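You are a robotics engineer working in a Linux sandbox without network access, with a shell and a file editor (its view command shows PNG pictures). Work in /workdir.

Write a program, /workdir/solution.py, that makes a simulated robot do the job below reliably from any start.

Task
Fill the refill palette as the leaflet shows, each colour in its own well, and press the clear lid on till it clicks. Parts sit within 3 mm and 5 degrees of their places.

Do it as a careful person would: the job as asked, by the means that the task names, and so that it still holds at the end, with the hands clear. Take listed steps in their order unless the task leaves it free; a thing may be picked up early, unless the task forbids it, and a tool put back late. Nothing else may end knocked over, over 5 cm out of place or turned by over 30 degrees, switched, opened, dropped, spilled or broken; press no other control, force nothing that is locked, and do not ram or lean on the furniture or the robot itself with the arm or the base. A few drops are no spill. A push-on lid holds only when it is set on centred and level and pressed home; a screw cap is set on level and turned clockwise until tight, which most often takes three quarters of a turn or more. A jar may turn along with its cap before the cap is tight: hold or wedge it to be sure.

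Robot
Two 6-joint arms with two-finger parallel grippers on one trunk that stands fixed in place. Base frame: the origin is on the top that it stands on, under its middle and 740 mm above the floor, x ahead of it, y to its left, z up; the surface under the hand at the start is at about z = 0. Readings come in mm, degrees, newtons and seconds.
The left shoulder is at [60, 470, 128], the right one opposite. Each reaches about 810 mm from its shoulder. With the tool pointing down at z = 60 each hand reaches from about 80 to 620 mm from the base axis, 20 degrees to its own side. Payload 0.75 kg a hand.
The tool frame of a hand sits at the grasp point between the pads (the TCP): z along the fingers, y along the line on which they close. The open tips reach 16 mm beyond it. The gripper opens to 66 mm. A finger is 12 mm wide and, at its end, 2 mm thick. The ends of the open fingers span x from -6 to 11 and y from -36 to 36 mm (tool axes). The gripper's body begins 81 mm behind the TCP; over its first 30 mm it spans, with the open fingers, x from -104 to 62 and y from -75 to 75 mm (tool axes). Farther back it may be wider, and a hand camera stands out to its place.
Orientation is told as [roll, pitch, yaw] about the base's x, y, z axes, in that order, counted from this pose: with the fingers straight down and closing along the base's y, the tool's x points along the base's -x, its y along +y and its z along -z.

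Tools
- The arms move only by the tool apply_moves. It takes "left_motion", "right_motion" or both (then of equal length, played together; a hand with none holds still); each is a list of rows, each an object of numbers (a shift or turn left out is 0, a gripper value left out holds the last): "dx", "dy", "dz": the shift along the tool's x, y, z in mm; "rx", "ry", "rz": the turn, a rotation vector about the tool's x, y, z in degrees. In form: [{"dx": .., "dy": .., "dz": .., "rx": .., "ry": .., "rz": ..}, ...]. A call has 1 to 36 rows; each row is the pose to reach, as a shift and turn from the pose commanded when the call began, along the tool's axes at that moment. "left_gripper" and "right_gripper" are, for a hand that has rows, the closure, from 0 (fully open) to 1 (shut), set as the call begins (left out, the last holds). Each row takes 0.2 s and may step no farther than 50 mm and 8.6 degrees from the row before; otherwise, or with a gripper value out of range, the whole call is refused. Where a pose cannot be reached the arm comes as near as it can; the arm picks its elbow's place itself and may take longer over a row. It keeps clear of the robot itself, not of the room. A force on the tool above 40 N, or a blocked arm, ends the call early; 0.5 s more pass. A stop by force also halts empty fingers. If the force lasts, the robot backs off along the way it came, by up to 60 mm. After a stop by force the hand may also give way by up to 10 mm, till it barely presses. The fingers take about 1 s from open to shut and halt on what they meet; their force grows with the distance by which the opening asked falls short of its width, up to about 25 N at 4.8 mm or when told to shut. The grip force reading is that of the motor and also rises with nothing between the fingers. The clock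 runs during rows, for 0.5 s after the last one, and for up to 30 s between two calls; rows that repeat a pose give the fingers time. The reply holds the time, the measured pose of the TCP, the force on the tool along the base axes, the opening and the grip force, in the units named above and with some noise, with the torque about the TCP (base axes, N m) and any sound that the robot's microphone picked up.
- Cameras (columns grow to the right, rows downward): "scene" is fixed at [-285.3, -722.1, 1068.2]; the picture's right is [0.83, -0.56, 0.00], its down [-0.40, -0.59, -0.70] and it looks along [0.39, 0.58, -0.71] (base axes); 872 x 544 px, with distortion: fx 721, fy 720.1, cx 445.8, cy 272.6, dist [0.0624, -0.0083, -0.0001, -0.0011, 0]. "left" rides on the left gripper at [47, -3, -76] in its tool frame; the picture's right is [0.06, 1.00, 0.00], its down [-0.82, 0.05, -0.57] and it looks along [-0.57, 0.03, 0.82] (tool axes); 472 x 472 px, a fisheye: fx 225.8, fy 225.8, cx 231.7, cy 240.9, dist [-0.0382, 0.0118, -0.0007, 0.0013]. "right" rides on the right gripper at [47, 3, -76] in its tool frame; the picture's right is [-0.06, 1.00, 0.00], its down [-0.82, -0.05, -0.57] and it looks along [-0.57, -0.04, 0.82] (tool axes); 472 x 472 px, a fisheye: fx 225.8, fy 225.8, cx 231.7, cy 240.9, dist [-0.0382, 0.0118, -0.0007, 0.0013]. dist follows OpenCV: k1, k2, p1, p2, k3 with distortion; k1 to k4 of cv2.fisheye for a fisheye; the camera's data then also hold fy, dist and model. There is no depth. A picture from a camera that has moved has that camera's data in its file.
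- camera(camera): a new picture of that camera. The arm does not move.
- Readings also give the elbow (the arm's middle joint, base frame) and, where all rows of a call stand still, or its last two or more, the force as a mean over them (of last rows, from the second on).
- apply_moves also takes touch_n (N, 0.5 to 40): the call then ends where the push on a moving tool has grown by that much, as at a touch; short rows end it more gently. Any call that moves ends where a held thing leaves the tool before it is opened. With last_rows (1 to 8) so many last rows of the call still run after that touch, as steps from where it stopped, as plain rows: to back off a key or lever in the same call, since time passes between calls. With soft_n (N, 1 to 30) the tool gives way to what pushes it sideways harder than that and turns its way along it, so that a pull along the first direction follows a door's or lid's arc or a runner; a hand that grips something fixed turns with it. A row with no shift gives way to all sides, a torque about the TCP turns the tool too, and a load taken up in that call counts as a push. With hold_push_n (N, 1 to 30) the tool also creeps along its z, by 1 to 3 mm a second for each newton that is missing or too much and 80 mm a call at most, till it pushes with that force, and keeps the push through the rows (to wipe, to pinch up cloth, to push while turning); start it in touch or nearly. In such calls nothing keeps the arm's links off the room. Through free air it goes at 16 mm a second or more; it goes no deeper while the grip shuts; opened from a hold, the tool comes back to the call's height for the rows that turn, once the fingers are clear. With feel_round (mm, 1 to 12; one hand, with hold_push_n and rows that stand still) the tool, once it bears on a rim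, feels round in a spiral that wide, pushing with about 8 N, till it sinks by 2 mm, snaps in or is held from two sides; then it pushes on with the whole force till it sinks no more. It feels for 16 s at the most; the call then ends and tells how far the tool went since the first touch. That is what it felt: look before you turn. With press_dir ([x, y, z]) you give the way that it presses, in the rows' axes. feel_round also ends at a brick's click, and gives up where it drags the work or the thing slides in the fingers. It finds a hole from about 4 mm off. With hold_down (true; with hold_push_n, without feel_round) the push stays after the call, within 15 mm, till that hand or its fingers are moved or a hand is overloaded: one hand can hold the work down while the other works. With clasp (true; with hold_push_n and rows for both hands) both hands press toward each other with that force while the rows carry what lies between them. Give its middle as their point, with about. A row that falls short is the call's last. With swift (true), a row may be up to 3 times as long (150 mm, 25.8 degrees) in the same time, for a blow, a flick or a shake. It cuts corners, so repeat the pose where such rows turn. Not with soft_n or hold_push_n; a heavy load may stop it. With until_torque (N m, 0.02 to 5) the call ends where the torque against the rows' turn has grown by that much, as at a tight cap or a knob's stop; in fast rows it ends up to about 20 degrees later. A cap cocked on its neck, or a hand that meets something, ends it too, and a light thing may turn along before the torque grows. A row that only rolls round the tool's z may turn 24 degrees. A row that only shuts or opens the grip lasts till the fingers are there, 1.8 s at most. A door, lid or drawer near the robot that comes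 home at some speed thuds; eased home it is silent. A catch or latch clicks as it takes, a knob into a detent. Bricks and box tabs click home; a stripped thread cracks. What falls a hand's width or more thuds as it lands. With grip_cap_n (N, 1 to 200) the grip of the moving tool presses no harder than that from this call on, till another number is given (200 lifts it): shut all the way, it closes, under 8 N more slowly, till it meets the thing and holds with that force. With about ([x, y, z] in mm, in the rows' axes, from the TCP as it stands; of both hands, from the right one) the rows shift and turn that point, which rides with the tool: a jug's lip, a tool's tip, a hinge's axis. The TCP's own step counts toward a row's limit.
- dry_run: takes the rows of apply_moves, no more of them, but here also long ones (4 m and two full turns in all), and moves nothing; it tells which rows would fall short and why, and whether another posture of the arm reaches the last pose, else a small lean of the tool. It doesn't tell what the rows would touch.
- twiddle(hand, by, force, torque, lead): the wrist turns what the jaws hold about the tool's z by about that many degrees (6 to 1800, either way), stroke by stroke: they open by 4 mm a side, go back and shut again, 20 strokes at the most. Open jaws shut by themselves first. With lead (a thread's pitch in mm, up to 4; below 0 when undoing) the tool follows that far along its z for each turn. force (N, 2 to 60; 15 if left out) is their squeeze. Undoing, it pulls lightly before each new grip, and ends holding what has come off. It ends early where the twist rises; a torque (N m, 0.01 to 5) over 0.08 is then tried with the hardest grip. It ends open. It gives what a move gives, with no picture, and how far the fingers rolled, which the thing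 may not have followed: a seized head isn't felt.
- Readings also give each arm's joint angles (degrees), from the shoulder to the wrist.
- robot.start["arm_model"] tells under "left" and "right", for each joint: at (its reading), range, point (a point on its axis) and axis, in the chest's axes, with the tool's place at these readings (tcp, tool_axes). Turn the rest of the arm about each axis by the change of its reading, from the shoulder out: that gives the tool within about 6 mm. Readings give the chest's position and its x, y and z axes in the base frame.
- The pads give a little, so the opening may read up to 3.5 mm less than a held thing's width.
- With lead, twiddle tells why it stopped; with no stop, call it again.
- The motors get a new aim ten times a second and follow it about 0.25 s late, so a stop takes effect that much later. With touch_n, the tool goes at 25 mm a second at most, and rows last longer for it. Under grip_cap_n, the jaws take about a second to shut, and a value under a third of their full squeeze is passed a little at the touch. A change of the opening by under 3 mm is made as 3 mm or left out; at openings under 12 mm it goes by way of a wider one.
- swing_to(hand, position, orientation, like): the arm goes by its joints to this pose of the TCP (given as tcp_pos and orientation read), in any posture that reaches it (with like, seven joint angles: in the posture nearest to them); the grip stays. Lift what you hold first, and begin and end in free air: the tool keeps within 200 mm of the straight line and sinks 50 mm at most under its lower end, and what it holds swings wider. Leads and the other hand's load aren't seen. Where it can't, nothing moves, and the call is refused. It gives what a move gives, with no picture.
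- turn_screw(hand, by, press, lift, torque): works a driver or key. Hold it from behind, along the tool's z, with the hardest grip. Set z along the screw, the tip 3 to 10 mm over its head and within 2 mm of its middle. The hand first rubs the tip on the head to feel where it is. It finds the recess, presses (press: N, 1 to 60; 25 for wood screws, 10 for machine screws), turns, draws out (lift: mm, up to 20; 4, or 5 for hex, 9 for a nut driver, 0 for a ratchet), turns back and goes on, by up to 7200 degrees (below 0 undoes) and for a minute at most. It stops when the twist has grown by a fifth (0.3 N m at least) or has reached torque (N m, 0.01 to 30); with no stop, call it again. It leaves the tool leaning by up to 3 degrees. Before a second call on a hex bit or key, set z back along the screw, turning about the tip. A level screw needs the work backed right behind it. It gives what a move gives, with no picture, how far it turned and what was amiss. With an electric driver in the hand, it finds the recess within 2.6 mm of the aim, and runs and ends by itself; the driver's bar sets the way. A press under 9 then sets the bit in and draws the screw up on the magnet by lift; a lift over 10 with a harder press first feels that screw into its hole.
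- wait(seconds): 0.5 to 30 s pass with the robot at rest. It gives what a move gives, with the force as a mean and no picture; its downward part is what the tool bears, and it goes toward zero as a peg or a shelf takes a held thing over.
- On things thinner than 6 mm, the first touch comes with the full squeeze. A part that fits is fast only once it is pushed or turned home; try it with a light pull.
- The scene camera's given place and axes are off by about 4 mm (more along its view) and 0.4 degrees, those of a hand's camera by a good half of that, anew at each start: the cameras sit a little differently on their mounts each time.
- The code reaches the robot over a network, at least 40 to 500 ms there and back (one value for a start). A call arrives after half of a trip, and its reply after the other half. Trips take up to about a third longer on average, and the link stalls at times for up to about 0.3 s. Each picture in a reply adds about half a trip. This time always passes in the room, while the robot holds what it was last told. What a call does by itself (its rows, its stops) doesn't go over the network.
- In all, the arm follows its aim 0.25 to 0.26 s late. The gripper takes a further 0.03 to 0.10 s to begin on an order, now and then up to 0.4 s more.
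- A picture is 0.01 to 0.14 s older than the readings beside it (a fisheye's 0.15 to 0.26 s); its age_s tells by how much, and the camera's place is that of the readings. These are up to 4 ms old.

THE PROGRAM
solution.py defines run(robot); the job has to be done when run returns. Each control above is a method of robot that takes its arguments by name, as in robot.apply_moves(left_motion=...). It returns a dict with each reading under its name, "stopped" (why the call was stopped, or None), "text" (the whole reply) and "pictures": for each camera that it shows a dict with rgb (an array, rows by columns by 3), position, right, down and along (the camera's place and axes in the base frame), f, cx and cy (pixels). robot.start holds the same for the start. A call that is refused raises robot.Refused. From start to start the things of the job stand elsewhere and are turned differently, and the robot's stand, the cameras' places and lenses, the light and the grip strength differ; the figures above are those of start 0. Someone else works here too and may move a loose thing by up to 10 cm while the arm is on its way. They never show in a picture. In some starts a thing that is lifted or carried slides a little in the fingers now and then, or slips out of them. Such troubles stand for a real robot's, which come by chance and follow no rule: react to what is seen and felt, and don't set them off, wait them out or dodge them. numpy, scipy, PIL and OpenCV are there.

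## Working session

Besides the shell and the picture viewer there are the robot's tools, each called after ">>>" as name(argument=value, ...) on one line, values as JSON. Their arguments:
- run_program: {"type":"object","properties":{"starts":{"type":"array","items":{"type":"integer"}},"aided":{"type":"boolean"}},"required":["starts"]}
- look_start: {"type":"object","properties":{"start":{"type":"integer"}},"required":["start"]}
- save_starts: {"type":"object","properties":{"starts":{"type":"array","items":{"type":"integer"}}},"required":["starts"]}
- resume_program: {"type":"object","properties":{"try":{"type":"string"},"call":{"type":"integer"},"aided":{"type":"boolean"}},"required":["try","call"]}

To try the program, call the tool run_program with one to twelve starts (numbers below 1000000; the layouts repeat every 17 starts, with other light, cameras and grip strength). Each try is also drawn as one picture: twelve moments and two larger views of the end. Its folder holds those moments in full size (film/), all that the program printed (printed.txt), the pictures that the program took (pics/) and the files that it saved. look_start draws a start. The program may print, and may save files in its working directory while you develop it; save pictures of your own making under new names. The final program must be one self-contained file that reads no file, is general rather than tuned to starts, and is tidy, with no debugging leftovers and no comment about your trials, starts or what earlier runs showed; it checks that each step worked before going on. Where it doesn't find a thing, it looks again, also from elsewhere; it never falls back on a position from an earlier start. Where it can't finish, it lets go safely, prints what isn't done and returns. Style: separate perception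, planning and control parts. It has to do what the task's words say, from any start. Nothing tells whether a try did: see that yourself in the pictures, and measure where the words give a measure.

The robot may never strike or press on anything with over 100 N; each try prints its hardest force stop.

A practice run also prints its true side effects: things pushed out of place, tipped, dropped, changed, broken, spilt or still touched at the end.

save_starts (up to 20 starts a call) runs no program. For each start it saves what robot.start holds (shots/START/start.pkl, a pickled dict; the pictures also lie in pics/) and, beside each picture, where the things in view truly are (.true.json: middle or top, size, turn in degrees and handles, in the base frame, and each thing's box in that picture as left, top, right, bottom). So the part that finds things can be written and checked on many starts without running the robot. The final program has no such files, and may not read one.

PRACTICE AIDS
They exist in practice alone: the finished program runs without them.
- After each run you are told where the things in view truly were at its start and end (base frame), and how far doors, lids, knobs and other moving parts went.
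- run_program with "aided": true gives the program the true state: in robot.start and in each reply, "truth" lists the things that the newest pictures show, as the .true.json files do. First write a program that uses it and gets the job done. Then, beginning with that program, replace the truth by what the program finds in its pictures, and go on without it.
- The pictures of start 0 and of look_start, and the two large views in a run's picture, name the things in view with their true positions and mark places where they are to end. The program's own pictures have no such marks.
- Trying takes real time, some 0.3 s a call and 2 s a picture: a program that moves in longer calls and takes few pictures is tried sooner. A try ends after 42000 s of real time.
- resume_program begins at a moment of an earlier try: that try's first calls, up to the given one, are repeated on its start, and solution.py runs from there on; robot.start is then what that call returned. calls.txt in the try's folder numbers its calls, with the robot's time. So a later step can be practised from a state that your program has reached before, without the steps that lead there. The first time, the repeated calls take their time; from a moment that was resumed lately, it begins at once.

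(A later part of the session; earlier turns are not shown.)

```bash
cd /workdir && ls -la src dev tmp | head -100 && cat src/p0_geometry.py src/p1_shapes.py
```

```text
dev:
total 316
drwxr-xr-x 2 agent agent   4096 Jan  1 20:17 .
drwxr-xr-x 9 agent agent   4096 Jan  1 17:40 ..
-rw-r--r-- 1 agent agent   1472 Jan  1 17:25 base0.py
-rw-r--r-- 1 agent agent   2044 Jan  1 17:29 base1.py
-rwxr-xr-x 1 agent agent    446 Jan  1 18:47 build.sh
-rw-r--r-- 1 agent agent   2422 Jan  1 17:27 cam0.py
-rw-r--r-- 1 agent agent   1024 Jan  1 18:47 ctl0.py
-rw-r--r-- 1 agent agent   3256 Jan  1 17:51 head1.py
-rw-r--r-- 1 agent agent   1673 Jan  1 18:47 j1.py
-rw-r--r-- 1 agent agent   2078 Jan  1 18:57 j2.py
-rw-r--r-- 1 agent agent   5043 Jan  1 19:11 j3.py
-rw-r--r-- 1 agent agent   2955 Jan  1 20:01 j4.py
-rw-r--r-- 1 agent agent   4393 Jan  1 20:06 j5.py
-rw-r--r-- 1 agent agent   1161 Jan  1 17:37 kin0.py
-rw-r--r-- 1 agent agent   1675 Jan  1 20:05 lib.py
-rw-r--r-- 1 agent agent   1188 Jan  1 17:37 plot.py
-rw-r--r-- 1 agent agent    821 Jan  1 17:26 sheet.py
-rw-r--r-- 1 agent agent    548 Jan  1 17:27 t1.py
-rw-r--r-- 1 agent agent    832 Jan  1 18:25 t10.py
-rw-r--r-- 1 agent agent   1598 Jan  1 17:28 t2.pkl
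-rw-r--r-- 1 agent agent   5017 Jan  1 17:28 t2.py
-rw-r--r-- 1 agent agent    827 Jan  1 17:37 t3.py
-rw-r--r-- 1 agent agent    817 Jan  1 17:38 t4.py
-rw-r--r-- 1 agent agent   3268 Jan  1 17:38 t5.py
-rw-r--r-- 1 agent agent   2473 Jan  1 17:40 t6.py
-rw-r--r-- 1 agent agent   1160 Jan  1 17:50 t7.py
-rw-r--r-- 1 agent agent    659 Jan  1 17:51 t8.py
-rw-r--r-- 1 agent agent    348 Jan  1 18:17 t9.py
-rw-r--r-- 1 agent agent    805 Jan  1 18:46 u1.py
-rw-r--r-- 1 agent agent 100386 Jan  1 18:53 u2.pkl
-rw-r--r-- 1 agent agent   1125 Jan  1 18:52 u2.py
-rw-r--r-- 1 agent agent   1679 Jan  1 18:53 u3.py
-rw-r--r-- 1 agent agent    905 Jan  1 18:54 u4.py
-rw-r--r-- 1 agent agent   4168 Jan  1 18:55 u5.py
-rw-r--r-- 1 agent agent    491 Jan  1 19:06 u6.py
-rw-r--r-- 1 agent agent   1914 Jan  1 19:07 u7.py
-rw-r--r-- 1 agent agent   1542 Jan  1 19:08 u8.py
-rw-r--r-- 1 agent agent    385 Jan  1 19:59 v1.py
-rw-r--r-- 1 agent agent    544 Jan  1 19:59 v2.py
-rw-r--r-- 1 agent agent   1178 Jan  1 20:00 v3.py
-rw-r--r-- 1 agent agent    589 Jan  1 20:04 v4.py
-rw-r--r-- 1 agent agent   1540 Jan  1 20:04 v5.py
-rw-r--r-- 1 agent agent   1834 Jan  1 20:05 v6.py
-rw-r--r-- 1 agent agent    859 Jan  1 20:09 v7.py
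-rw-r--r-- 1 agent agent   1032 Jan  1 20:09 v8.py
-rw-r--r-- 1 agent agent   1011 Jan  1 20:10 v9.py
-rw-r--r-- 1 agent agent   1017 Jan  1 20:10 w1.py
-rw-r--r-- 1 agent agent   1171 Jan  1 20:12 w2.py
-rw-r--r-- 1 agent agent    378 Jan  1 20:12 w3.py
-rw-r--r-- 1 agent agent   1608 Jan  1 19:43 wrap.py
-rw-r--r-- 1 agent agent   1961 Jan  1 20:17 x1.py

src:
total 64
drwxr-xr-x 2 agent agent  4096 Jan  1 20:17 .
drwxr-xr-x 9 agent agent  4096 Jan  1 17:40 ..
-rw-r--r-- 1 agent agent  2514 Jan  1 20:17 p0_geometry.py
-rw-r--r-- 1 agent agent  8487 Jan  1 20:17 p1_shapes.py
-rw-r--r-- 1 agent agent  9959 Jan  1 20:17 p2_views.py
-rw-r--r-- 1 agent agent 12164 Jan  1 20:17 p3_finding.py
-rw-r--r-- 1 agent agent  5011 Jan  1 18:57 p4_arm_model.py
-rw-r--r-- 1 agent agent  8064 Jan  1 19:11 p6_control.py

tmp:
total 18256
drwxr-xr-x 3 agent agent    4096 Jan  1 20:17 .
drwxr-xr-x 9 agent agent    4096 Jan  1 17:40 ..
-rw-r--r-- 1 agent agent 2780642 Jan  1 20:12 a.png
-rw-r--r-- 1 agent agent 3861247 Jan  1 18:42 b.png
-rw-r--r-- 1 agent agent    6115 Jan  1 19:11 p5_old.py
-rw-r--r-- 1 agent agent 4168843 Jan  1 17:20 sheet0.png
-rw-r--r-- 1 agent agent 4132903 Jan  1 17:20 sheet1.png
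-rw-r--r-- 1 agent agent 3720035 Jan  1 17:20 sheet2.png
drwxr-xr-x 2 agent agent    4096 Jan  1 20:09 src_v1
"""Fill the refill palette as its leaflet shows and press the clear lid on.

Parts: geometry and the shapes of the things, perception, planning, control, and the job itself.
Lengths are in mm and angles in degrees; poses are 4 x 4 matrices.
"""
import copy
from dataclasses import dataclass

import cv2
import numpy as np
from scipy.optimize import least_squares, linear_sum_assignment
from scipy.spatial.transform import Rotation

# ======================================================================================
# Geometry
# ======================================================================================

TOOL_DOWN = np.diag([-1.0, 1.0, -1.0])


def pose(position=(0.0, 0.0, 0.0), rotation=np.eye(3)):
    matrix = np.eye(4)
    matrix[:3, :3] = rotation
    matrix[:3, 3] = position
    return matrix


def turn(rotvec):
    return cv2.Rodrigues(np.radians(np.asarray(rotvec, float)))[0]


def turn_vector(rotation):
    return Rotation.from_matrix(rotation).as_rotvec(degrees=True)


def from_vector(v):
    return pose(v[:3], turn(v[3:]))


def to_vector(matrix):
    return np.r_[matrix[:3, 3], turn_vector(matrix[:3, :3])]


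def invert(matrix):
    return pose(-matrix[:3, :3].T @ matrix[:3, 3], matrix[:3, :3].T)


def apply(matrix, points):
    return np.asarray(points, float) @ matrix[:3, :3].T + matrix[:3, 3]


def flat_pose(x, y, z=0.0, yaw=0.0):
    return pose((x, y, z), turn((0.0, 0.0, yaw)))


def down_pose(x, y, z, yaw):
    """Tool pose with the fingers straight down."""
    return pose((x, y, z), turn((0.0, 0.0, yaw)) @ TOOL_DOWN)


def raised(matrix, height):
    return pose((0.0, 0.0, height)) @ matrix


def levelled(matrix, z):
    return flat_pose(*matrix[:2, 3], z, yaw_of(matrix))


def yaw_of(matrix):
    return float(np.degrees(np.arctan2(-matrix[0, 1], matrix[1, 1])))


def tilt_of(matrix):
    return float(np.degrees(np.arccos(min(1.0, abs(matrix[2, 2])))))


def wrap(angle, period=360.0):
    return (angle + period / 2) % period - period / 2


def unit(vectors):
    return vectors / (np.linalg.norm(vectors, axis=-1, keepdims=True) + 1e-12)


def pose_change(after, before):
    """Shift of the origin and turn, both along the base axes."""
    return np.r_[after[:3, 3] - before[:3, 3], turn_vector(after[:3, :3] @ before[:3, :3].T)]


def changed(matrix, change):
    return pose(matrix[:3, 3] + change[:3], turn(change[3:]) @ matrix[:3, :3])


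def nearest_rotation(columns):
    u, _, vt = np.linalg.svd(np.array(columns, float).T)
    return u @ vt


# ======================================================================================
# Shapes of the things. A thing's frame lies in the middle of its underside, x along its length.
# ======================================================================================


@dataclass(frozen=True)
class Shape:
    half: tuple        # half length and half width
    height: float
    period: float      # turn after which it looks the same; 0 if it is round
    face: tuple        # half length and half width of the coloured top
    face_depth: float  # how far the colour reaches down the long sides
    grip_width: float
    grip_depth: float  # how far the fingertips reach down it
    seat_depth: float  # how far it sinks below the palette's top


@dataclass(frozen=True)
class Well:
    shape: Shape
    x: float
    y: float


@dataclass(frozen=True)
class Kind:
    name: str
    shape: Shape
    colours: tuple     # as shares of the table's red, green and blue; several where it shines
    bloom: float = 0.0  # share by which it looks larger when its face can't be told from its rim


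ROUND_PAN = Shape((13.0, 13.0), 13.0, 0.0, (12.0, 12.0), 0.5, 26.0, 6.0, 6.0)
SQUARE_PAN = Shape((16.0, 16.0), 13.0, 90.0, (15.0, 15.0), 0.5, 32.0, 6.0, 6.0)
BRUSH = Shape((48.0, 6.0), 12.0, 180.0, (24.75, 6.0), 12.0, 12.0, 6.0, 4.0)
GLOSS = Shape((27.0, 6.0), 12.0, 180.0, (18.0, 6.0), 12.0, 12.0, 6.0, 4.0)
LID = Shape((89.0, 62.0), 39.0, 180.0, (11.0, 11.0), 10.0, 22.5, 12.0, 6.0)

REFILLS = (
    Kind("cream eyeshadow", ROUND_PAN, ((1.15, 1.22, 1.33),), bloom=0.09),
    Kind("gold eyeshadow", ROUND_PAN, ((1.0, 0.86, 0.37),)),
    Kind("brown eyeshadow", ROUND_PAN, ((0.55, 0.385, 0.34),)),
    Kind("teal eyeshadow", ROUND_PAN, ((0.21, 0.71, 0.9),)),
    Kind("purple eyeshadow", ROUND_PAN, ((0.55, 0.36, 1.05),)),
    Kind("black eyeshadow", ROUND_PAN, ((0.255, 0.28, 0.36),)),
    Kind("blue eyeshadow", ROUND_PAN, ((0.3, 0.53, 1.37),)),
    Kind("green eyeshadow", ROUND_PAN, ((0.48, 0.88, 0.45),)),
    Kind("pink blusher", SQUARE_PAN, ((1.21, 0.68, 1.17),)),
    Kind("orange blusher", SQUARE_PAN, ((1.2, 0.78, 0.5),)),
    Kind("brush", BRUSH, ((1.1, 0.9, 1.18), (1.16, 1.1, 1.38))),
    Kind("lip gloss", GLOSS, ((0.88, 0.22, 0.34), (0.95, 0.42, 0.56), (1.05, 0.65, 0.84))),
)
CLEAR_LID = Kind("clear lid", LID, ((0.8, 0.7, 0.35), (1.2, 1.2, 0.9), (1.3, 1.5, 1.9)))

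PALETTE_HALF = (90.0, 63.0)
INSERT_HALF = (85.0, 58.0)
LEDGE_HEIGHT = 8.0
PALETTE_HEIGHT = 14.0
WELL_PLAY = 1.5
WELLS = ([Well(ROUND_PAN, x, y) for y in (36.0, -7.0) for x in (-65.0, -25.0, 15.0)]
         + [Well(SQUARE_PAN, 59.0, 36.0), Well(SQUARE_PAN, 59.0, -7.0),
            Well(BRUSH, -31.0, -44.0), Well(GLOSS, 52.0, -44.0)])
LID_WELL = Well(LID, 0.0, 0.0)
LID_INSIDE_HALF = (86.0, 59.0)
LID_LINE_HEIGHT = 3.0
TRAY_FLOOR = 4.0

# The leaflet's frame lies in the middle of its lower edge, with y up the page and z towards the reader.
LEAFLET_HALF = (210.0, 152.5)
LEAFLET_SLOPE = 60.0
DIAGRAM_CENTRE = (137.0, 63.0, 0.0)     # of the view from above
DIAGRAM_SCALE = 0.688

FULL_OPENING = 66.0
FINGERTIP = np.array([3.0, 0.0, 17.4])
# Seen from the hand's camera, with y counted outward from the finger's inner face.
FINGER_SILHOUETTE = np.array([[14.04, 13.48, -10.0], [8.35, 2.38, 17.37], [7.5, 0.0, 17.37],
                              [-1.25, 0.0, 17.37], [-14.9, 3.78, -20.0]])
FINGER_COVER = np.array([[10.0, -0.7, 18.3], [-2.5, -0.7, 18.3], [-26.0, 4.5, -45.0], [-26.0, 4.5, -70.0],
                         [-10.0, 70.0, -70.0], [19.0, 70.0, -35.0], [19.0, 25.0, -25.0], [15.5, 13.0, -10.0]])


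@dataclass(frozen=True)
class Mark:
    """How an edge shows, going outward: as a step or a thin line towards a colour, or as the end of a face."""
    style: str
    cue: tuple
    least: float


WELL_RIM = Mark("step", (0.33, 0.33, 0.33), 0.012)
INSERT_SIDE = Mark("step", (1.0, 0.0, 0.0), 0.02)
BASE_SIDE = Mark("step", (-0.6, 0.0, 1.0), 0.012)
FINGER_SIDE = Mark("step", (0.33, 0.33, 0.33), 0.04)
LID_WALL = Mark("step", (-0.33, -0.33, -0.33), 0.008)
GOLD_LINE = Mark("line", (1.0, 0.0, -0.8), 0.008)
PAPER_END = Mark("step", (0.0, 0.0, -1.0), 0.03)
PRINT_END = Mark("step", (0.0, 0.0, 1.0), 0.1)
FACE_END = Mark("face", (), 0.012)


@dataclass
class Edges:
    """Points on edges that run anticlockwise round a face."""
    points: np.ndarray
    tangents: np.ndarray
    mark: Mark

    def only(self, keep):
        return Edges(self.points[keep], self.tangents[keep], self.mark)

    def moved(self, placed):
        return Edges(apply(placed, self.points), self.tangents @ placed[:3, :3].T, self.mark)

    def facing(self, eye):
        """How far the eye is outside each edge."""
        return np.sum((eye - self.points) * np.cross(self.tangents, (0.0, 0.0, 1.0)), axis=1)

    def dropped(self, eye, depth):
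        """The silhouette of a block: where a side is in view, its lower edge bounds it."""
        points = self.points.copy()
        points[self.facing(eye) > 0, 2] -= depth
        return Edges(points, self.tangents, self.mark)


def box_corners(centre, half):
    return np.array(centre) + np.array([[-1, -1, 0], [1, -1, 0], [1, 1, 0], [-1, 1, 0]]) * (*half, 0.0)


def line_edges(first, last, mark, spacing, margin):
    length = np.linalg.norm(last - first)
    along = np.linspace(margin, length - margin, max(2, int((length - 2 * margin) / spacing) + 1))
    tangents = np.tile((last - first) / length, (len(along), 1))
    return Edges(first + tangents * along[:, None], tangents, mark)


def box_edges(centre, half, mark, spacing, margin):
    """The four sides of a rectangle, beginning with a short one."""
    corners = box_corners(centre, half)
    return [line_edges(corners[i - 1], corners[i], mark, spacing, margin) for i in range(4)]


def circle_edges(centre, radius, mark, count):
    angles = (np.arange(count) + 0.5) * 2 * np.pi / count
    outward = np.stack([np.cos(angles), np.sin(angles), np.zeros(count)], axis=1)
    return [Edges(np.array(centre) + radius * outward, np.cross((0.0, 0.0, 1.0), outward), mark)]


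def face_edges(eye, shape, spacing=1.5):
    centre = (0.0, 0.0, shape.height)
    if not shape.period:
        rim, = circle_edges(centre, shape.face[0], FACE_END, int(6 * shape.face[0] / spacing))
        return [rim.dropped(eye, shape.face_depth)]
    ends = box_edges(centre, shape.face, FACE_END, spacing * shape.face[1] / shape.face[0], 1.5)[::2]
    sides = box_edges(centre, shape.face, FACE_END, spacing, 1.5)[1::2]
    return ends + [side.dropped(eye, shape.face_depth) for side in sides]


def well_edges(well):
    centre, half = (well.x, well.y, PALETTE_HEIGHT), np.add(well.shape.half, WELL_PLAY)
    if not well.shape.period:
        return circle_edges(centre, half[0], WELL_RIM, 24)
    return box_edges(centre, half, WELL_RIM, 4.0, 3.0)


def insert_edges(eye):
    sides = box_edges((0.0, 0.0, PALETTE_HEIGHT), INSERT_HALF, INSERT_SIDE, 4.0, 4.0)
    return [side.dropped(eye, PALETTE_HEIGHT - LEDGE_HEIGHT) for side in sides]


def palette_edges(eye, empty_wells, seated):
    """The palette's outline, its empty wells, and the (shape, pose) of the parts in the others."""
    edges = insert_edges(eye)
    for side in box_edges((0.0, 0.0, LEDGE_HEIGHT), PALETTE_HALF, BASE_SIDE, 4.0, 4.0):
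        hidden_width = -side.facing(eye)[0] * (PALETTE_HEIGHT - LEDGE_HEIGHT) / max(eye[2] - PALETTE_HEIGHT, 1.0)
        if hidden_width < PALETTE_HALF[0] - INSERT_HALF[0] - 1.5:
            edges.append(side.dropped(eye, LEDGE_HEIGHT))
    for well in empty_wells:
        edges += well_edges(well)
    for shape, placed in seated:
        edges += [side.moved(placed) for side in face_edges(apply(invert(placed), eye), shape, 4.0)]
    return edges


def lid_edges():
    return (box_edges((0.0, 0.0, LID_LINE_HEIGHT), LID.half, GOLD_LINE, 3.0, 4.0)
            + box_edges((0.0, 0.0, 0.0), LID_INSIDE_HALF, LID_WALL, 3.0, 4.0))


def leaflet_edges(margin=0.0):
    return box_edges((0.0, LEAFLET_HALF[1], 0.0), np.add(LEAFLET_HALF, margin), PAPER_END, 15.0, 15.0 + margin)


def finger_edges(opening):
    corners = FINGER_SILHOUETTE + (0.0, opening / 2, 0.0)
    mirrored = corners * (1, -1, 1)
    lines = []
    for first, last, spacing, margin in ((0, 1, 1.9, 4.5), (2, 3, 0.85, 1.3), (3, 4, 2.1, 6.0)):
        lines.append(line_edges(corners[first], corners[last], FINGER_SIDE, spacing, margin))
        lines.append(line_edges(mirrored[last], mirrored[first], FINGER_SIDE, spacing, margin))
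    return lines
```

```bash
cd /workdir && cat src/p2_views.py src/p3_finding.py
```

```text
# ======================================================================================
# Perception: pictures and the fitting of edges
# ======================================================================================

GAMMA = 2.2
FISHEYE_FIELD = 1.06                    # radius of the lit circle over the focal length
WOOD_TINT = np.array([0.17, 0.28])      # log(red / green) and log(green / blue) of the table, roughly
BARE_TABLE = ((30.0, 400.0), (-450.0, 450.0))


class Lens:
    def __init__(self, picture):
        self.focal = np.array([picture["f"], picture["fy"]])
        self.centre = np.array([picture["cx"], picture["cy"]])
        self.k = np.array(picture["dist"])
        self.fisheye = picture["model"] == "fisheye"
        self.size = picture["rgb"].shape[:2]

    def project(self, points):
        k = self.k
        if self.fisheye:
            radius = np.hypot(points[..., 0], points[..., 1]) + 1e-12
            angle = np.arctan2(radius, points[..., 2])
            a2 = angle * angle
            scale = angle * (1 + a2 * (k[0] + a2 * (k[1] + a2 * (k[2] + a2 * k[3])))) / radius
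            return points[..., :2] * scale[..., None] * self.focal + self.centre
        depth = np.maximum(points[..., 2], 1e-3)
        x, y = np.clip(points[..., 0] / depth, -1.2, 1.2), np.clip(points[..., 1] / depth, -1.2, 1.2)
        r2 = x * x + y * y
        scale = 1 + r2 * (k[0] + r2 * (k[1] + r2 * k[4]))
        return np.stack([x * scale + 2 * k[2] * x * y + k[3] * (r2 + 2 * x * x),
                         y * scale + k[2] * (r2 + 2 * y * y) + 2 * k[3] * x * y], axis=-1) * self.focal + self.centre

    def free_pixels(self, mount=None, opening=0.0):
        """Pixels that show the room, not the lens's rim or the hand that carries the camera."""
        free = np.zeros(self.size, np.uint8)
        free[2:-2, 2:-2] = 1
        if self.fisheye:
            rows, columns = np.indices(self.size)
            radius = np.hypot(columns - self.centre[0], rows - self.centre[1])
            free[(radius > FISHEYE_FIELD * self.focal[0]) | (rows > self.centre[1] + 0.7 * self.focal[1])] = 0
        if mount is not None:
            corners = FINGER_COVER + (0.0, opening / 2, 0.0)
            rim = np.linspace(corners, np.roll(corners, -1, axis=0), 8, axis=1).reshape(-1, 3)
            for side in (-1, 1):
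                pixels = self.project(apply(invert(mount), rim * (1, side, 1)))
                cv2.fillPoly(free, [np.round(pixels).astype(np.int32)], 0)
        return free


def told_place(picture):
    return pose(picture["position"], nearest_rotation([picture["right"], picture["down"], picture["along"]]))


def grid(x_range, y_range, z, step):
    x, y = np.meshgrid(np.arange(*x_range, step), np.arange(*y_range, step))
    return np.stack([x, y, np.full_like(x, z)], axis=-1)


def look_up(image, pixels, interpolation=cv2.INTER_LINEAR):
    flat = pixels.reshape(len(pixels), -1, 2).astype(np.float32)
    return cv2.remap(image, flat, None, interpolation).reshape(pixels.shape[:-1] + image.shape[2:])


def tint_of(colours):
    logs = np.log(np.maximum(colours, 1e-3))
    return logs[..., :2] - logs[..., 1:]


class View:
    """A picture with the camera's place. Its colours are scaled so that the table is (1, 1, 1)."""

    def __init__(self, picture, place, mount=None, opening=0.0):
        self.lens = Lens(picture)
        self.place = place
        self.eye = place[:3, 3]
        self.free = self.lens.free_pixels(mount, opening)
        self.image = cv2.GaussianBlur(picture["rgb"].astype(np.float32) ** GAMMA, (0, 0), 0.6) ** (1 / GAMMA)
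        table = self._table_colour()
        self.image /= table
        self.brightest = 255.0 / table

    def _table_colour(self):
        colours, seen = self.colours(grid(*BARE_TABLE, 0.0, 4.0))
        colours = colours[seen]
        if len(colours) < 100:
            colours = self.image[self.free > 0][::20]
        colours = colours[colours.mean(axis=1) >= 0.6 * np.percentile(colours.mean(axis=1), 90)]
        tints, tint = tint_of(colours), WOOD_TINT
        for width in (0.12, 0.08, 0.05, 0.04):
            weights = np.exp(-0.5 * np.sum((tints - tint) ** 2, axis=1) / width ** 2) + 1e-9
            tint = weights @ tints / weights.sum()
        level = np.percentile(colours[weights >= 0.3 * weights.max(), 1], 70)
        return max(level, 1.0) * np.exp([tint[0], 0.0, -tint[1]]).astype(np.float32)

    def project(self, points):
        return self.lens.project(apply(invert(self.place), points))

    def shows(self, pixels):
        return look_up(self.free, pixels, cv2.INTER_NEAREST) > 0

    def colours(self, points):
        pixels = self.project(points)
        return look_up(self.image, pixels), self.shows(pixels)

    def without(self, outline):
        """The same view, blind to whatever lies within these points."""
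        view = copy.copy(self)
        view.free = self.free.copy()
        hull = cv2.convexHull(np.round(self.project(outline)).astype(np.int32))
        cv2.fillPoly(view.free, [hull], 0)
        return view


@dataclass
class Fit:
    pose: np.ndarray
    count: int          # number of edge points that lie on an edge of the picture
    support: float      # their share of those in view
    shares: list        # the same for each of the edges
    doubt: np.ndarray   # standard deviation of the shifts and turns along the thing's own axes


def contrast(profiles, mark):
    """How strongly the mark shows along each profile, but for six samples at either end."""
    if mark.style == "face":
        distance = np.linalg.norm(profiles - profiles[:, :3].mean(axis=1, keepdims=True), axis=-1)
        first_change = np.clip(1.3 - distance[:, :-12] / (distance[:, 12:] + 1e-3), 0.0, 1.0)
        return (distance[:, 8:-4] - distance[:, 4:-8]) * first_change
    signal = profiles @ np.array(mark.cue, np.float32)
    if mark.style == "line":
        return signal[:, 6:-6] - np.maximum(signal[:, :-12], signal[:, 12:])
    return signal[:, 8:-4] - signal[:, 4:-8]


def find_edges(view, edges, reach):
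    """Search across each edge point. Gives the pixels found, the directions, and which are in view and found."""
    pixels = view.project(edges.points)
    along = unit(view.project(edges.points + 0.1 * edges.tangents) - pixels)
    across = np.stack([-along[:, 1], along[:, 0]], axis=1)
    step = 0.25
    offsets = np.arange(-reach - 7 * step, reach + 7.5 * step, step)
    line = pixels[:, None] + across[:, None] * offsets[None, :, None]
    profiles = sum(look_up(view.image, line + side * along[:, None]) for side in (-1, 0, 1)) / 3
    offsets, rows = offsets[6:-6], np.arange(len(pixels))
    seen = contrast(profiles, edges.mark)
    peak = np.argmax(seen * (1 - 0.4 * (offsets / reach) ** 2), axis=1).clip(1, len(offsets) - 2)
    strong = seen[rows, peak] > edges.mark.least
    # Blur mixes light, so the edge lies where the change is steepest once the picture's gamma is undone.
    light = contrast(profiles ** GAMMA, edges.mark)
    for _ in range(4):
        peak = (peak + np.argmax([light[rows, peak + i] for i in (-1, 0, 1)], axis=0) - 1).clip(1, len(offsets) - 2)
    before, top, after = (light[rows, peak + i] for i in (-1, 0, 1))
    offset = offsets[peak] + step * np.clip(0.5 * (before - after) / np.minimum(before - 2 * top + after, -1e-9), -1, 1)
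    found = pixels + across * offset[:, None]
    in_view = view.shows(pixels)
    return found, across, in_view, in_view & view.shows(found) & strong & (np.abs(offset) < reach)


def fit_edges(view, edges_for, guess, spread, reaches, expected=None):
    """Move a thing from the guessed pose till its edges lie on those of the picture.

    edges_for gives the edges as seen from an eye in the thing's frame; spread is the standard deviation
    of its pose about the expected one; reaches are the search widths, in pixels, of the rounds.
    """
    expected = guess if expected is None else expected
    state, weight = to_vector(invert(expected) @ guess), 1 / np.asarray(spread, float) ** 2
    for reach in reaches:
        placed = expected @ from_vector(state)
        model = edges_for(apply(invert(placed), view.eye))
        points = np.vstack([edges.points for edges in model])
        searches = [find_edges(view, edges.moved(placed), reach) for edges in model]
        found, across, in_view, good = (np.concatenate(column) for column in zip(*searches))

        def misses(v):
            return np.sum((view.project(apply(expected @ from_vector(v), points)) - found) * across, axis=1)

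        tolerance = max(0.4, reach / 4)
        slope = np.stack([misses(state + d) - misses(state) for d in 0.01 * np.eye(6)], axis=1) / 0.01
        for _ in range(6):
            miss = misses(state)
            trust = good / (1 + (miss / tolerance) ** 2) / (2 * tolerance) ** 2
            information = slope.T @ (slope * trust[:, None]) + np.diag(weight)
            state = state - np.linalg.solve(information, slope.T @ (trust * miss) + weight * state)
    met = good & (np.abs(misses(state)) < 0.7)
    owner = np.repeat(np.arange(len(model)), [len(edges.points) for edges in model])
    shares = np.bincount(owner, met) / np.maximum(np.bincount(owner, in_view), 1)
    return Fit(expected @ from_vector(state), int(met.sum()), met.sum() / max(in_view.sum(), 1), list(shares),
               np.sqrt(np.diag(np.linalg.inv(information))))


def find_mount(picture, told_mount, opening):
    """The camera's true place on the hand, from the fingers in its picture; None if they don't show well."""
    view = View(picture, told_place(picture))
    at_camera = pose(told_mount[:3, 3])
    model = [edges.moved(invert(at_camera)) for edges in finger_edges(opening)]
    guess = view.place @ invert(told_mount) @ at_camera
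    fit = fit_edges(view, lambda eye: model, guess, (2.5, 2.5, 3.0, 0.4, 0.4, 0.4), (14, 10, 6, 3, 2, 2))
    return at_camera @ invert(fit.pose) @ view.place if fit.support > 0.7 else None
# ======================================================================================
# Perception: finding and measuring the things
# ======================================================================================

# Standard deviations of a pose (shifts, then turns) before a picture is fitted.
ANYHOW = (30.0, 30.0, 15.0, 5.0, 5.0, 10.0)
ON_TABLE = (15.0, 15.0, 3.0, 0.5, 0.5, 10.0)
LYING = (6.0, 6.0, 6.0, 0.5, 0.5, 8.0)
IN_HAND = (4.0, 1.5, 6.0, 1.0, 3.0, 3.0)
AT_REST = (5.0, 5.0, 1.0, 0.2, 0.2, 3.0)

SIZE_DOUBT = 0.8            # of a height that is told from a thing's apparent size
WOOD = ((1.0, 1.0, 1.0),)
PRINT_HAZE = np.array([0.13, 0.14, 0.17])    # what the leaflet's drawing of the lid adds to the colours
PRINT_STRENGTH = 0.72


def about(centre, radius):
    return (centre[0] - radius, centre[0] + radius), (centre[1] - radius, centre[1] + radius)


def stencil(half, yaw, step, margin=0.0, is_round=False):
    """A thing's footprint, grown by the margin, as a kernel for a map with this step."""
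    reach = int(np.ceil((np.hypot(*half) + 12.0) / step))
    x, y = np.meshgrid(*[np.arange(-reach, reach + 1) * step] * 2)
    along, across = np.abs(np.stack([x, y], axis=-1) @ turn((0.0, 0.0, yaw))[:2, :2]).transpose(2, 0, 1)
    outside = np.hypot(x, y) - half[0] if is_round else np.maximum(along - half[0], across - half[1])
    return np.clip((margin - outside) / step + 0.5, 0.0, 1.0).astype(np.float32)


def covered_mean(values, seen, kernel):
    """Mean of the values in view under the kernel, and the share of it that is in view."""
    kernel = kernel / kernel.sum()
    share = cv2.filter2D(seen, -1, kernel, borderType=cv2.BORDER_CONSTANT)
    return cv2.filter2D(values * seen, -1, kernel, borderType=cv2.BORDER_CONSTANT) / np.maximum(share, 1e-3), share


def best_matches(like, seen, points, half, yaws, border, count, is_round=False):
    """Places where a footprint is like the thing and its border is not: (score, x, y, yaw), best first."""
    step = points[0, 1, 0] - points[0, 0, 0]
    like, seen = like.astype(np.float32), seen.astype(np.float32)
    scores = []
    for yaw in yaws:
        inside, inside_share = covered_mean(like, seen, stencil(half, yaw, step, -1.0, is_round))
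        ring = stencil(half, yaw, step, border, is_round) - stencil(half, yaw, step, 1.0, is_round)
        around, around_share = covered_mean(like, seen, ring)
        scores.append((inside - around) * np.clip(np.minimum(inside_share, around_share) / 0.5, 0.0, 1.0) ** 2)
    best, best_yaw = np.max(scores, axis=0), np.argmax(scores, axis=0)
    matches = []
    for _ in range(count):
        index = np.unravel_index(np.argmax(best), best.shape)
        if best[index] <= 0:
            break
        matches.append((float(best[index]), points[index][0], points[index][1], yaws[best_yaw[index]]))
        best[np.linalg.norm(points - points[index], axis=-1) < max(min(half), 12.0)] = 0.0
    return matches


def likeness(view, colours, references, shade=0.55):
    """From 0 to 1, how like one of the references each colour is; shade counts less than glare."""
    def features(values):
        level = values.mean(axis=-1, keepdims=True)
        return tint_of(values + 0.01 + 0.05 * level), np.log(level[..., 0] + 0.05)

    tint, level = features(colours)
    scores = []
    for reference in references:
        own_tint, own_level = features(np.minimum(reference, view.brightest))
        tint_miss = np.linalg.norm(tint - own_tint, axis=-1) / (0.045 + 0.2 * np.linalg.norm(own_tint))
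        level_miss = (level - own_level) / np.where(level < own_level, shade, 0.2)
        scores.append(np.exp(-0.5 * (tint_miss ** 2 + level_miss ** 2)))
    return np.max(scores, axis=0)


def bare_table(view, area):
    """Points of the table, and how far each is from anything that isn't bare wood in this view."""
    step = 3.0
    points = grid(*area, 0.0, step)
    colours, seen = view.colours(points)
    bare = cv2.medianBlur(np.uint8(seen & (likeness(view, colours, WOOD, shade=1.0) > 0.1)), 3)
    return points, step * cv2.distanceTransform(np.pad(bare, 1), cv2.DIST_L2, 3)[1:-1, 1:-1]


def track_palette(view, guess, contents, spread):
    return fit_edges(view, lambda eye: palette_edges(eye, *contents), guess, spread, (5, 3, 2, 2), levelled(guess, 0.0))


def search_palette(view, area, contents, spread):
    """The palette anywhere in the area, either way round; None if nothing there fits."""
    points = grid(*area, PALETTE_HEIGHT - 3.0, 3.0)
    colours, seen = view.colours(points)
    darkness = np.clip((0.6 - colours[..., 0]) / 0.25, 0.0, 1.0)
    fits = []
    for score, x, y, yaw in best_matches(darkness, seen, points, INSERT_HALF, np.arange(0, 180, 4), 11.0, 2):
        if score > 0.15:
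            rough = fit_edges(view, insert_edges, flat_pose(x, y, 0.0, yaw), spread, (20, 14, 9, 6, 4)).pose
            for half_turn in (0.0, 180.0):
                fits.append(track_palette(view, rough @ flat_pose(0.0, 0.0, 0.0, half_turn), contents, spread))
    best = max(fits, key=lambda fit: fit.count, default=None)
    return best if best is not None and best.support > 0.45 and best.count > 80 else None


def follow_palette(view, last, contents, spread=AT_REST):
    """The palette where it last lay, or else nearby; None if it doesn't show."""
    fits = [track_palette(view, last, contents, spread)]
    if fits[0].support < 0.65:
        found = search_palette(view, about(last[:3, 3], 230.0), contents, np.maximum(spread, (15, 15, 0, 0, 0, 8)))
        fits += [] if found is None else [found]
    best = max(fits, key=lambda fit: fit.count)
    return best if best.support > 0.45 and best.count > 60 else None


def face_colours(view, shape, placed):
    x, y = np.meshgrid(*(np.linspace(-0.55, 0.55, 7) * half for half in shape.face))
    colours, seen = view.colours(apply(placed, np.stack([x, y, np.full_like(x, shape.height)], axis=-1)))
    return colours[seen]


def track_part(view, kind, guess, spread, reaches=(4, 3, 2, 2)):
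    """The part near the guessed pose; None unless its outline, and a refill's colour, show there."""
    if kind.shape is LID:
        fit = fit_edges(view, lambda eye: lid_edges(), guess, spread, reaches)
        return fit if fit.support > 0.33 and fit.count > 70 else None
    fit = fit_edges(view, lambda eye: face_edges(eye, kind.shape), guess, spread, reaches)
    colours = face_colours(view, kind.shape, fit.pose)
    if len(colours) < 10 or likeness(view, colours, kind.colours, shade=1.5).mean() < 0.25:
        return None
    return fit if fit.support > 0.5 and fit.count >= 12 else None


def part_matches(view, kind, area, floor, count):
    """Places where the part's top might lie, by its colour: (score, pose), best first."""
    shape = kind.shape
    points = grid(*area, floor + shape.height - shape.face_depth / 3, 1.5)
    colours, seen = view.colours(points)
    is_round = shape in (ROUND_PAN, LID)
    yaws = np.zeros(1) if is_round else np.arange(0.0, shape.period, 10.0)
    matches = best_matches(likeness(view, colours, kind.colours), seen, points, shape.face, yaws, 7.0, count, is_round)
    return [(score, flat_pose(x, y, floor, yaw)) for score, x, y, yaw in matches if score > 0.12]


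def lid_about_knob(view, placed):
    """The pose turned so that most of the lid's rim shows."""
    def showing(turned):
        return sum(find_edges(view, edges.moved(turned), 2.5)[3].sum() for edges in lid_edges()[:4])

    return max((placed @ flat_pose(0.0, 0.0, 0.0, yaw) for yaw in range(0, 180, 2)), key=showing)


def search_part(view, kind, area, floor, allowed):
    """The part anywhere in the area, lying at about this height; None if it doesn't show."""
    best_score, best = 0.0, None
    for score, guess in part_matches(view, kind, area, floor, 5):
        if score > best_score and allowed(guess):
            guess = lid_about_knob(view, guess) if kind.shape is LID else guess
            fit = track_part(view, kind, guess, LYING, (5, 4, 3, 2, 2))
            both_ends_show = fit is not None and (kind.shape not in (BRUSH, GLOSS) or min(fit.shares[:2]) > 0.3)
            if both_ends_show and score * fit.support > best_score:
                best_score, best = score * fit.support, fit
    return best


def at_height(view, shape, placed, z):
    """The pose, slid along the line of sight to this height."""
    ray = apply(placed, (0.0, 0.0, LID_LINE_HEIGHT if shape is LID else shape.height)) - view.eye
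    return pose(ray * (z - placed[2, 3]) / ray[2]) @ placed


def near_height(view, kind, placed, z):
    """The pose, slid as near to the expected height as the part's apparent size allows."""
    lowest = placed[2, 3] - SIZE_DOUBT - kind.bloom * (view.eye[2] - placed[2, 3])
    return at_height(view, kind.shape, placed, np.clip(z, lowest, placed[2, 3] + SIZE_DOUBT))


def stands_on_wood(view, shape, placed):
    around = box_edges((0.0, 0.0, 0.0), np.add(shape.half, 7.0), None, 3.0, 0.0)
    colours, seen = view.colours(apply(placed, np.vstack([side.points for side in around])))
    return np.sum(seen & (likeness(view, colours, WOOD, shade=1.5) > 0.1)) > 0.4 * seen.sum()


def crossing(sights, shape):
    """Where the part stands, from the (eye, pose) of two views: where their lines of sight to its top meet."""
    eyes = np.array([eye for eye, _ in sights])
    rays = unit(np.array([apply(placed, (0.0, 0.0, shape.height)) for _, placed in sights]) - eyes)
    across = np.eye(3) - rays[:, :, None] * rays[:, None, :]
    top = np.linalg.solve(across.sum(axis=0), np.einsum("nij,nj->i", across, eyes))
    rotation = sights[-1][1][:3, :3]
    return pose(top - rotation[:, 2] * shape.height, rotation)


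def search_leaflet(view, area):
    """The leaflet with its lower edge anywhere in the area, facing the robot; None if it doesn't show."""
    step = 10.0
    feet = grid(*area, 0.0, step).reshape(-1, 1, 3)
    inside, outside = (np.vstack([side.points[::2] for side in leaflet_edges(margin)]) for margin in (-step, step))
    best_score, best = 0.0, None
    for yaw in range(-126, -53, 3):
        facing = pose(rotation=turn((0.0, 0.0, yaw)) @ turn((LEAFLET_SLOPE, 0.0, 0.0)))
        (paper, seen), (beyond, seen_too) = (view.colours(feet + apply(facing, ring)) for ring in (inside, outside))
        scores = np.sum(np.clip(paper[..., 2] - beyond[..., 2], -0.2, 0.2) * seen * seen_too, axis=1)
        if scores.max() > best_score:
            best_score, best = scores.max(), pose(feet[np.argmax(scores), 0]) @ facing
    if best is None:
        return None
    fit = fit_edges(view, lambda eye: leaflet_edges(), best, (10.0, 5.0, 10.0, 1.0, 3.0, 1.0), (10, 7, 4, 3, 2))
    return fit if fit.support > 0.45 and fit.count > 20 else None


def read_leaflet(view, leaflet):
    """Which refill the view from above shows in each well; None if it isn't clear."""
    frame = box_edges((0.0, 0.0, 0.0), np.multiply(PALETTE_HALF, DIAGRAM_SCALE), PRINT_END, 4.0, 4.0)
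    fit = fit_edges(view, lambda eye: frame, leaflet @ pose(DIAGRAM_CENTRE), (6.0, 6.0, 6.0, 1.0, 1.0, 2.0), (9, 6, 4, 2))
    margin = box_edges((0.0, 0.0, 0.0), np.multiply(PALETTE_HALF, DIAGRAM_SCALE) + 6.0, None, 4.0, 0.0)
    paper, seen = view.colours(apply(fit.pose, np.vstack([side.points for side in margin])))
    if fit.support < 0.6 or seen.mean() < 0.6:
        return None
    light = np.median(paper[seen].mean(axis=1))
    misses = np.full((len(WELLS), len(REFILLS)), 9.0)
    for row, well in enumerate(WELLS):
        spots = grid(*about((well.x, well.y), 0.5 * well.shape.face[1]), 0.0, 1.0)
        colours, seen = view.colours(apply(fit.pose, spots * DIAGRAM_SCALE))
        if seen.mean() < 0.4:
            return None
        printed = np.median(colours[seen], axis=0) / light
        for column, kind in enumerate(REFILLS):
            if kind.shape is well.shape:
                misses[row, column] = np.linalg.norm(printed - PRINT_HAZE - PRINT_STRENGTH * np.array(kind.colours[0]))
    rows, columns = linear_sum_assignment(misses)
    if misses[rows, columns].max() > 0.3 or np.any(columns != misses.argmin(axis=1)):
        return None
    return [REFILLS[column] for column in columns]
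```

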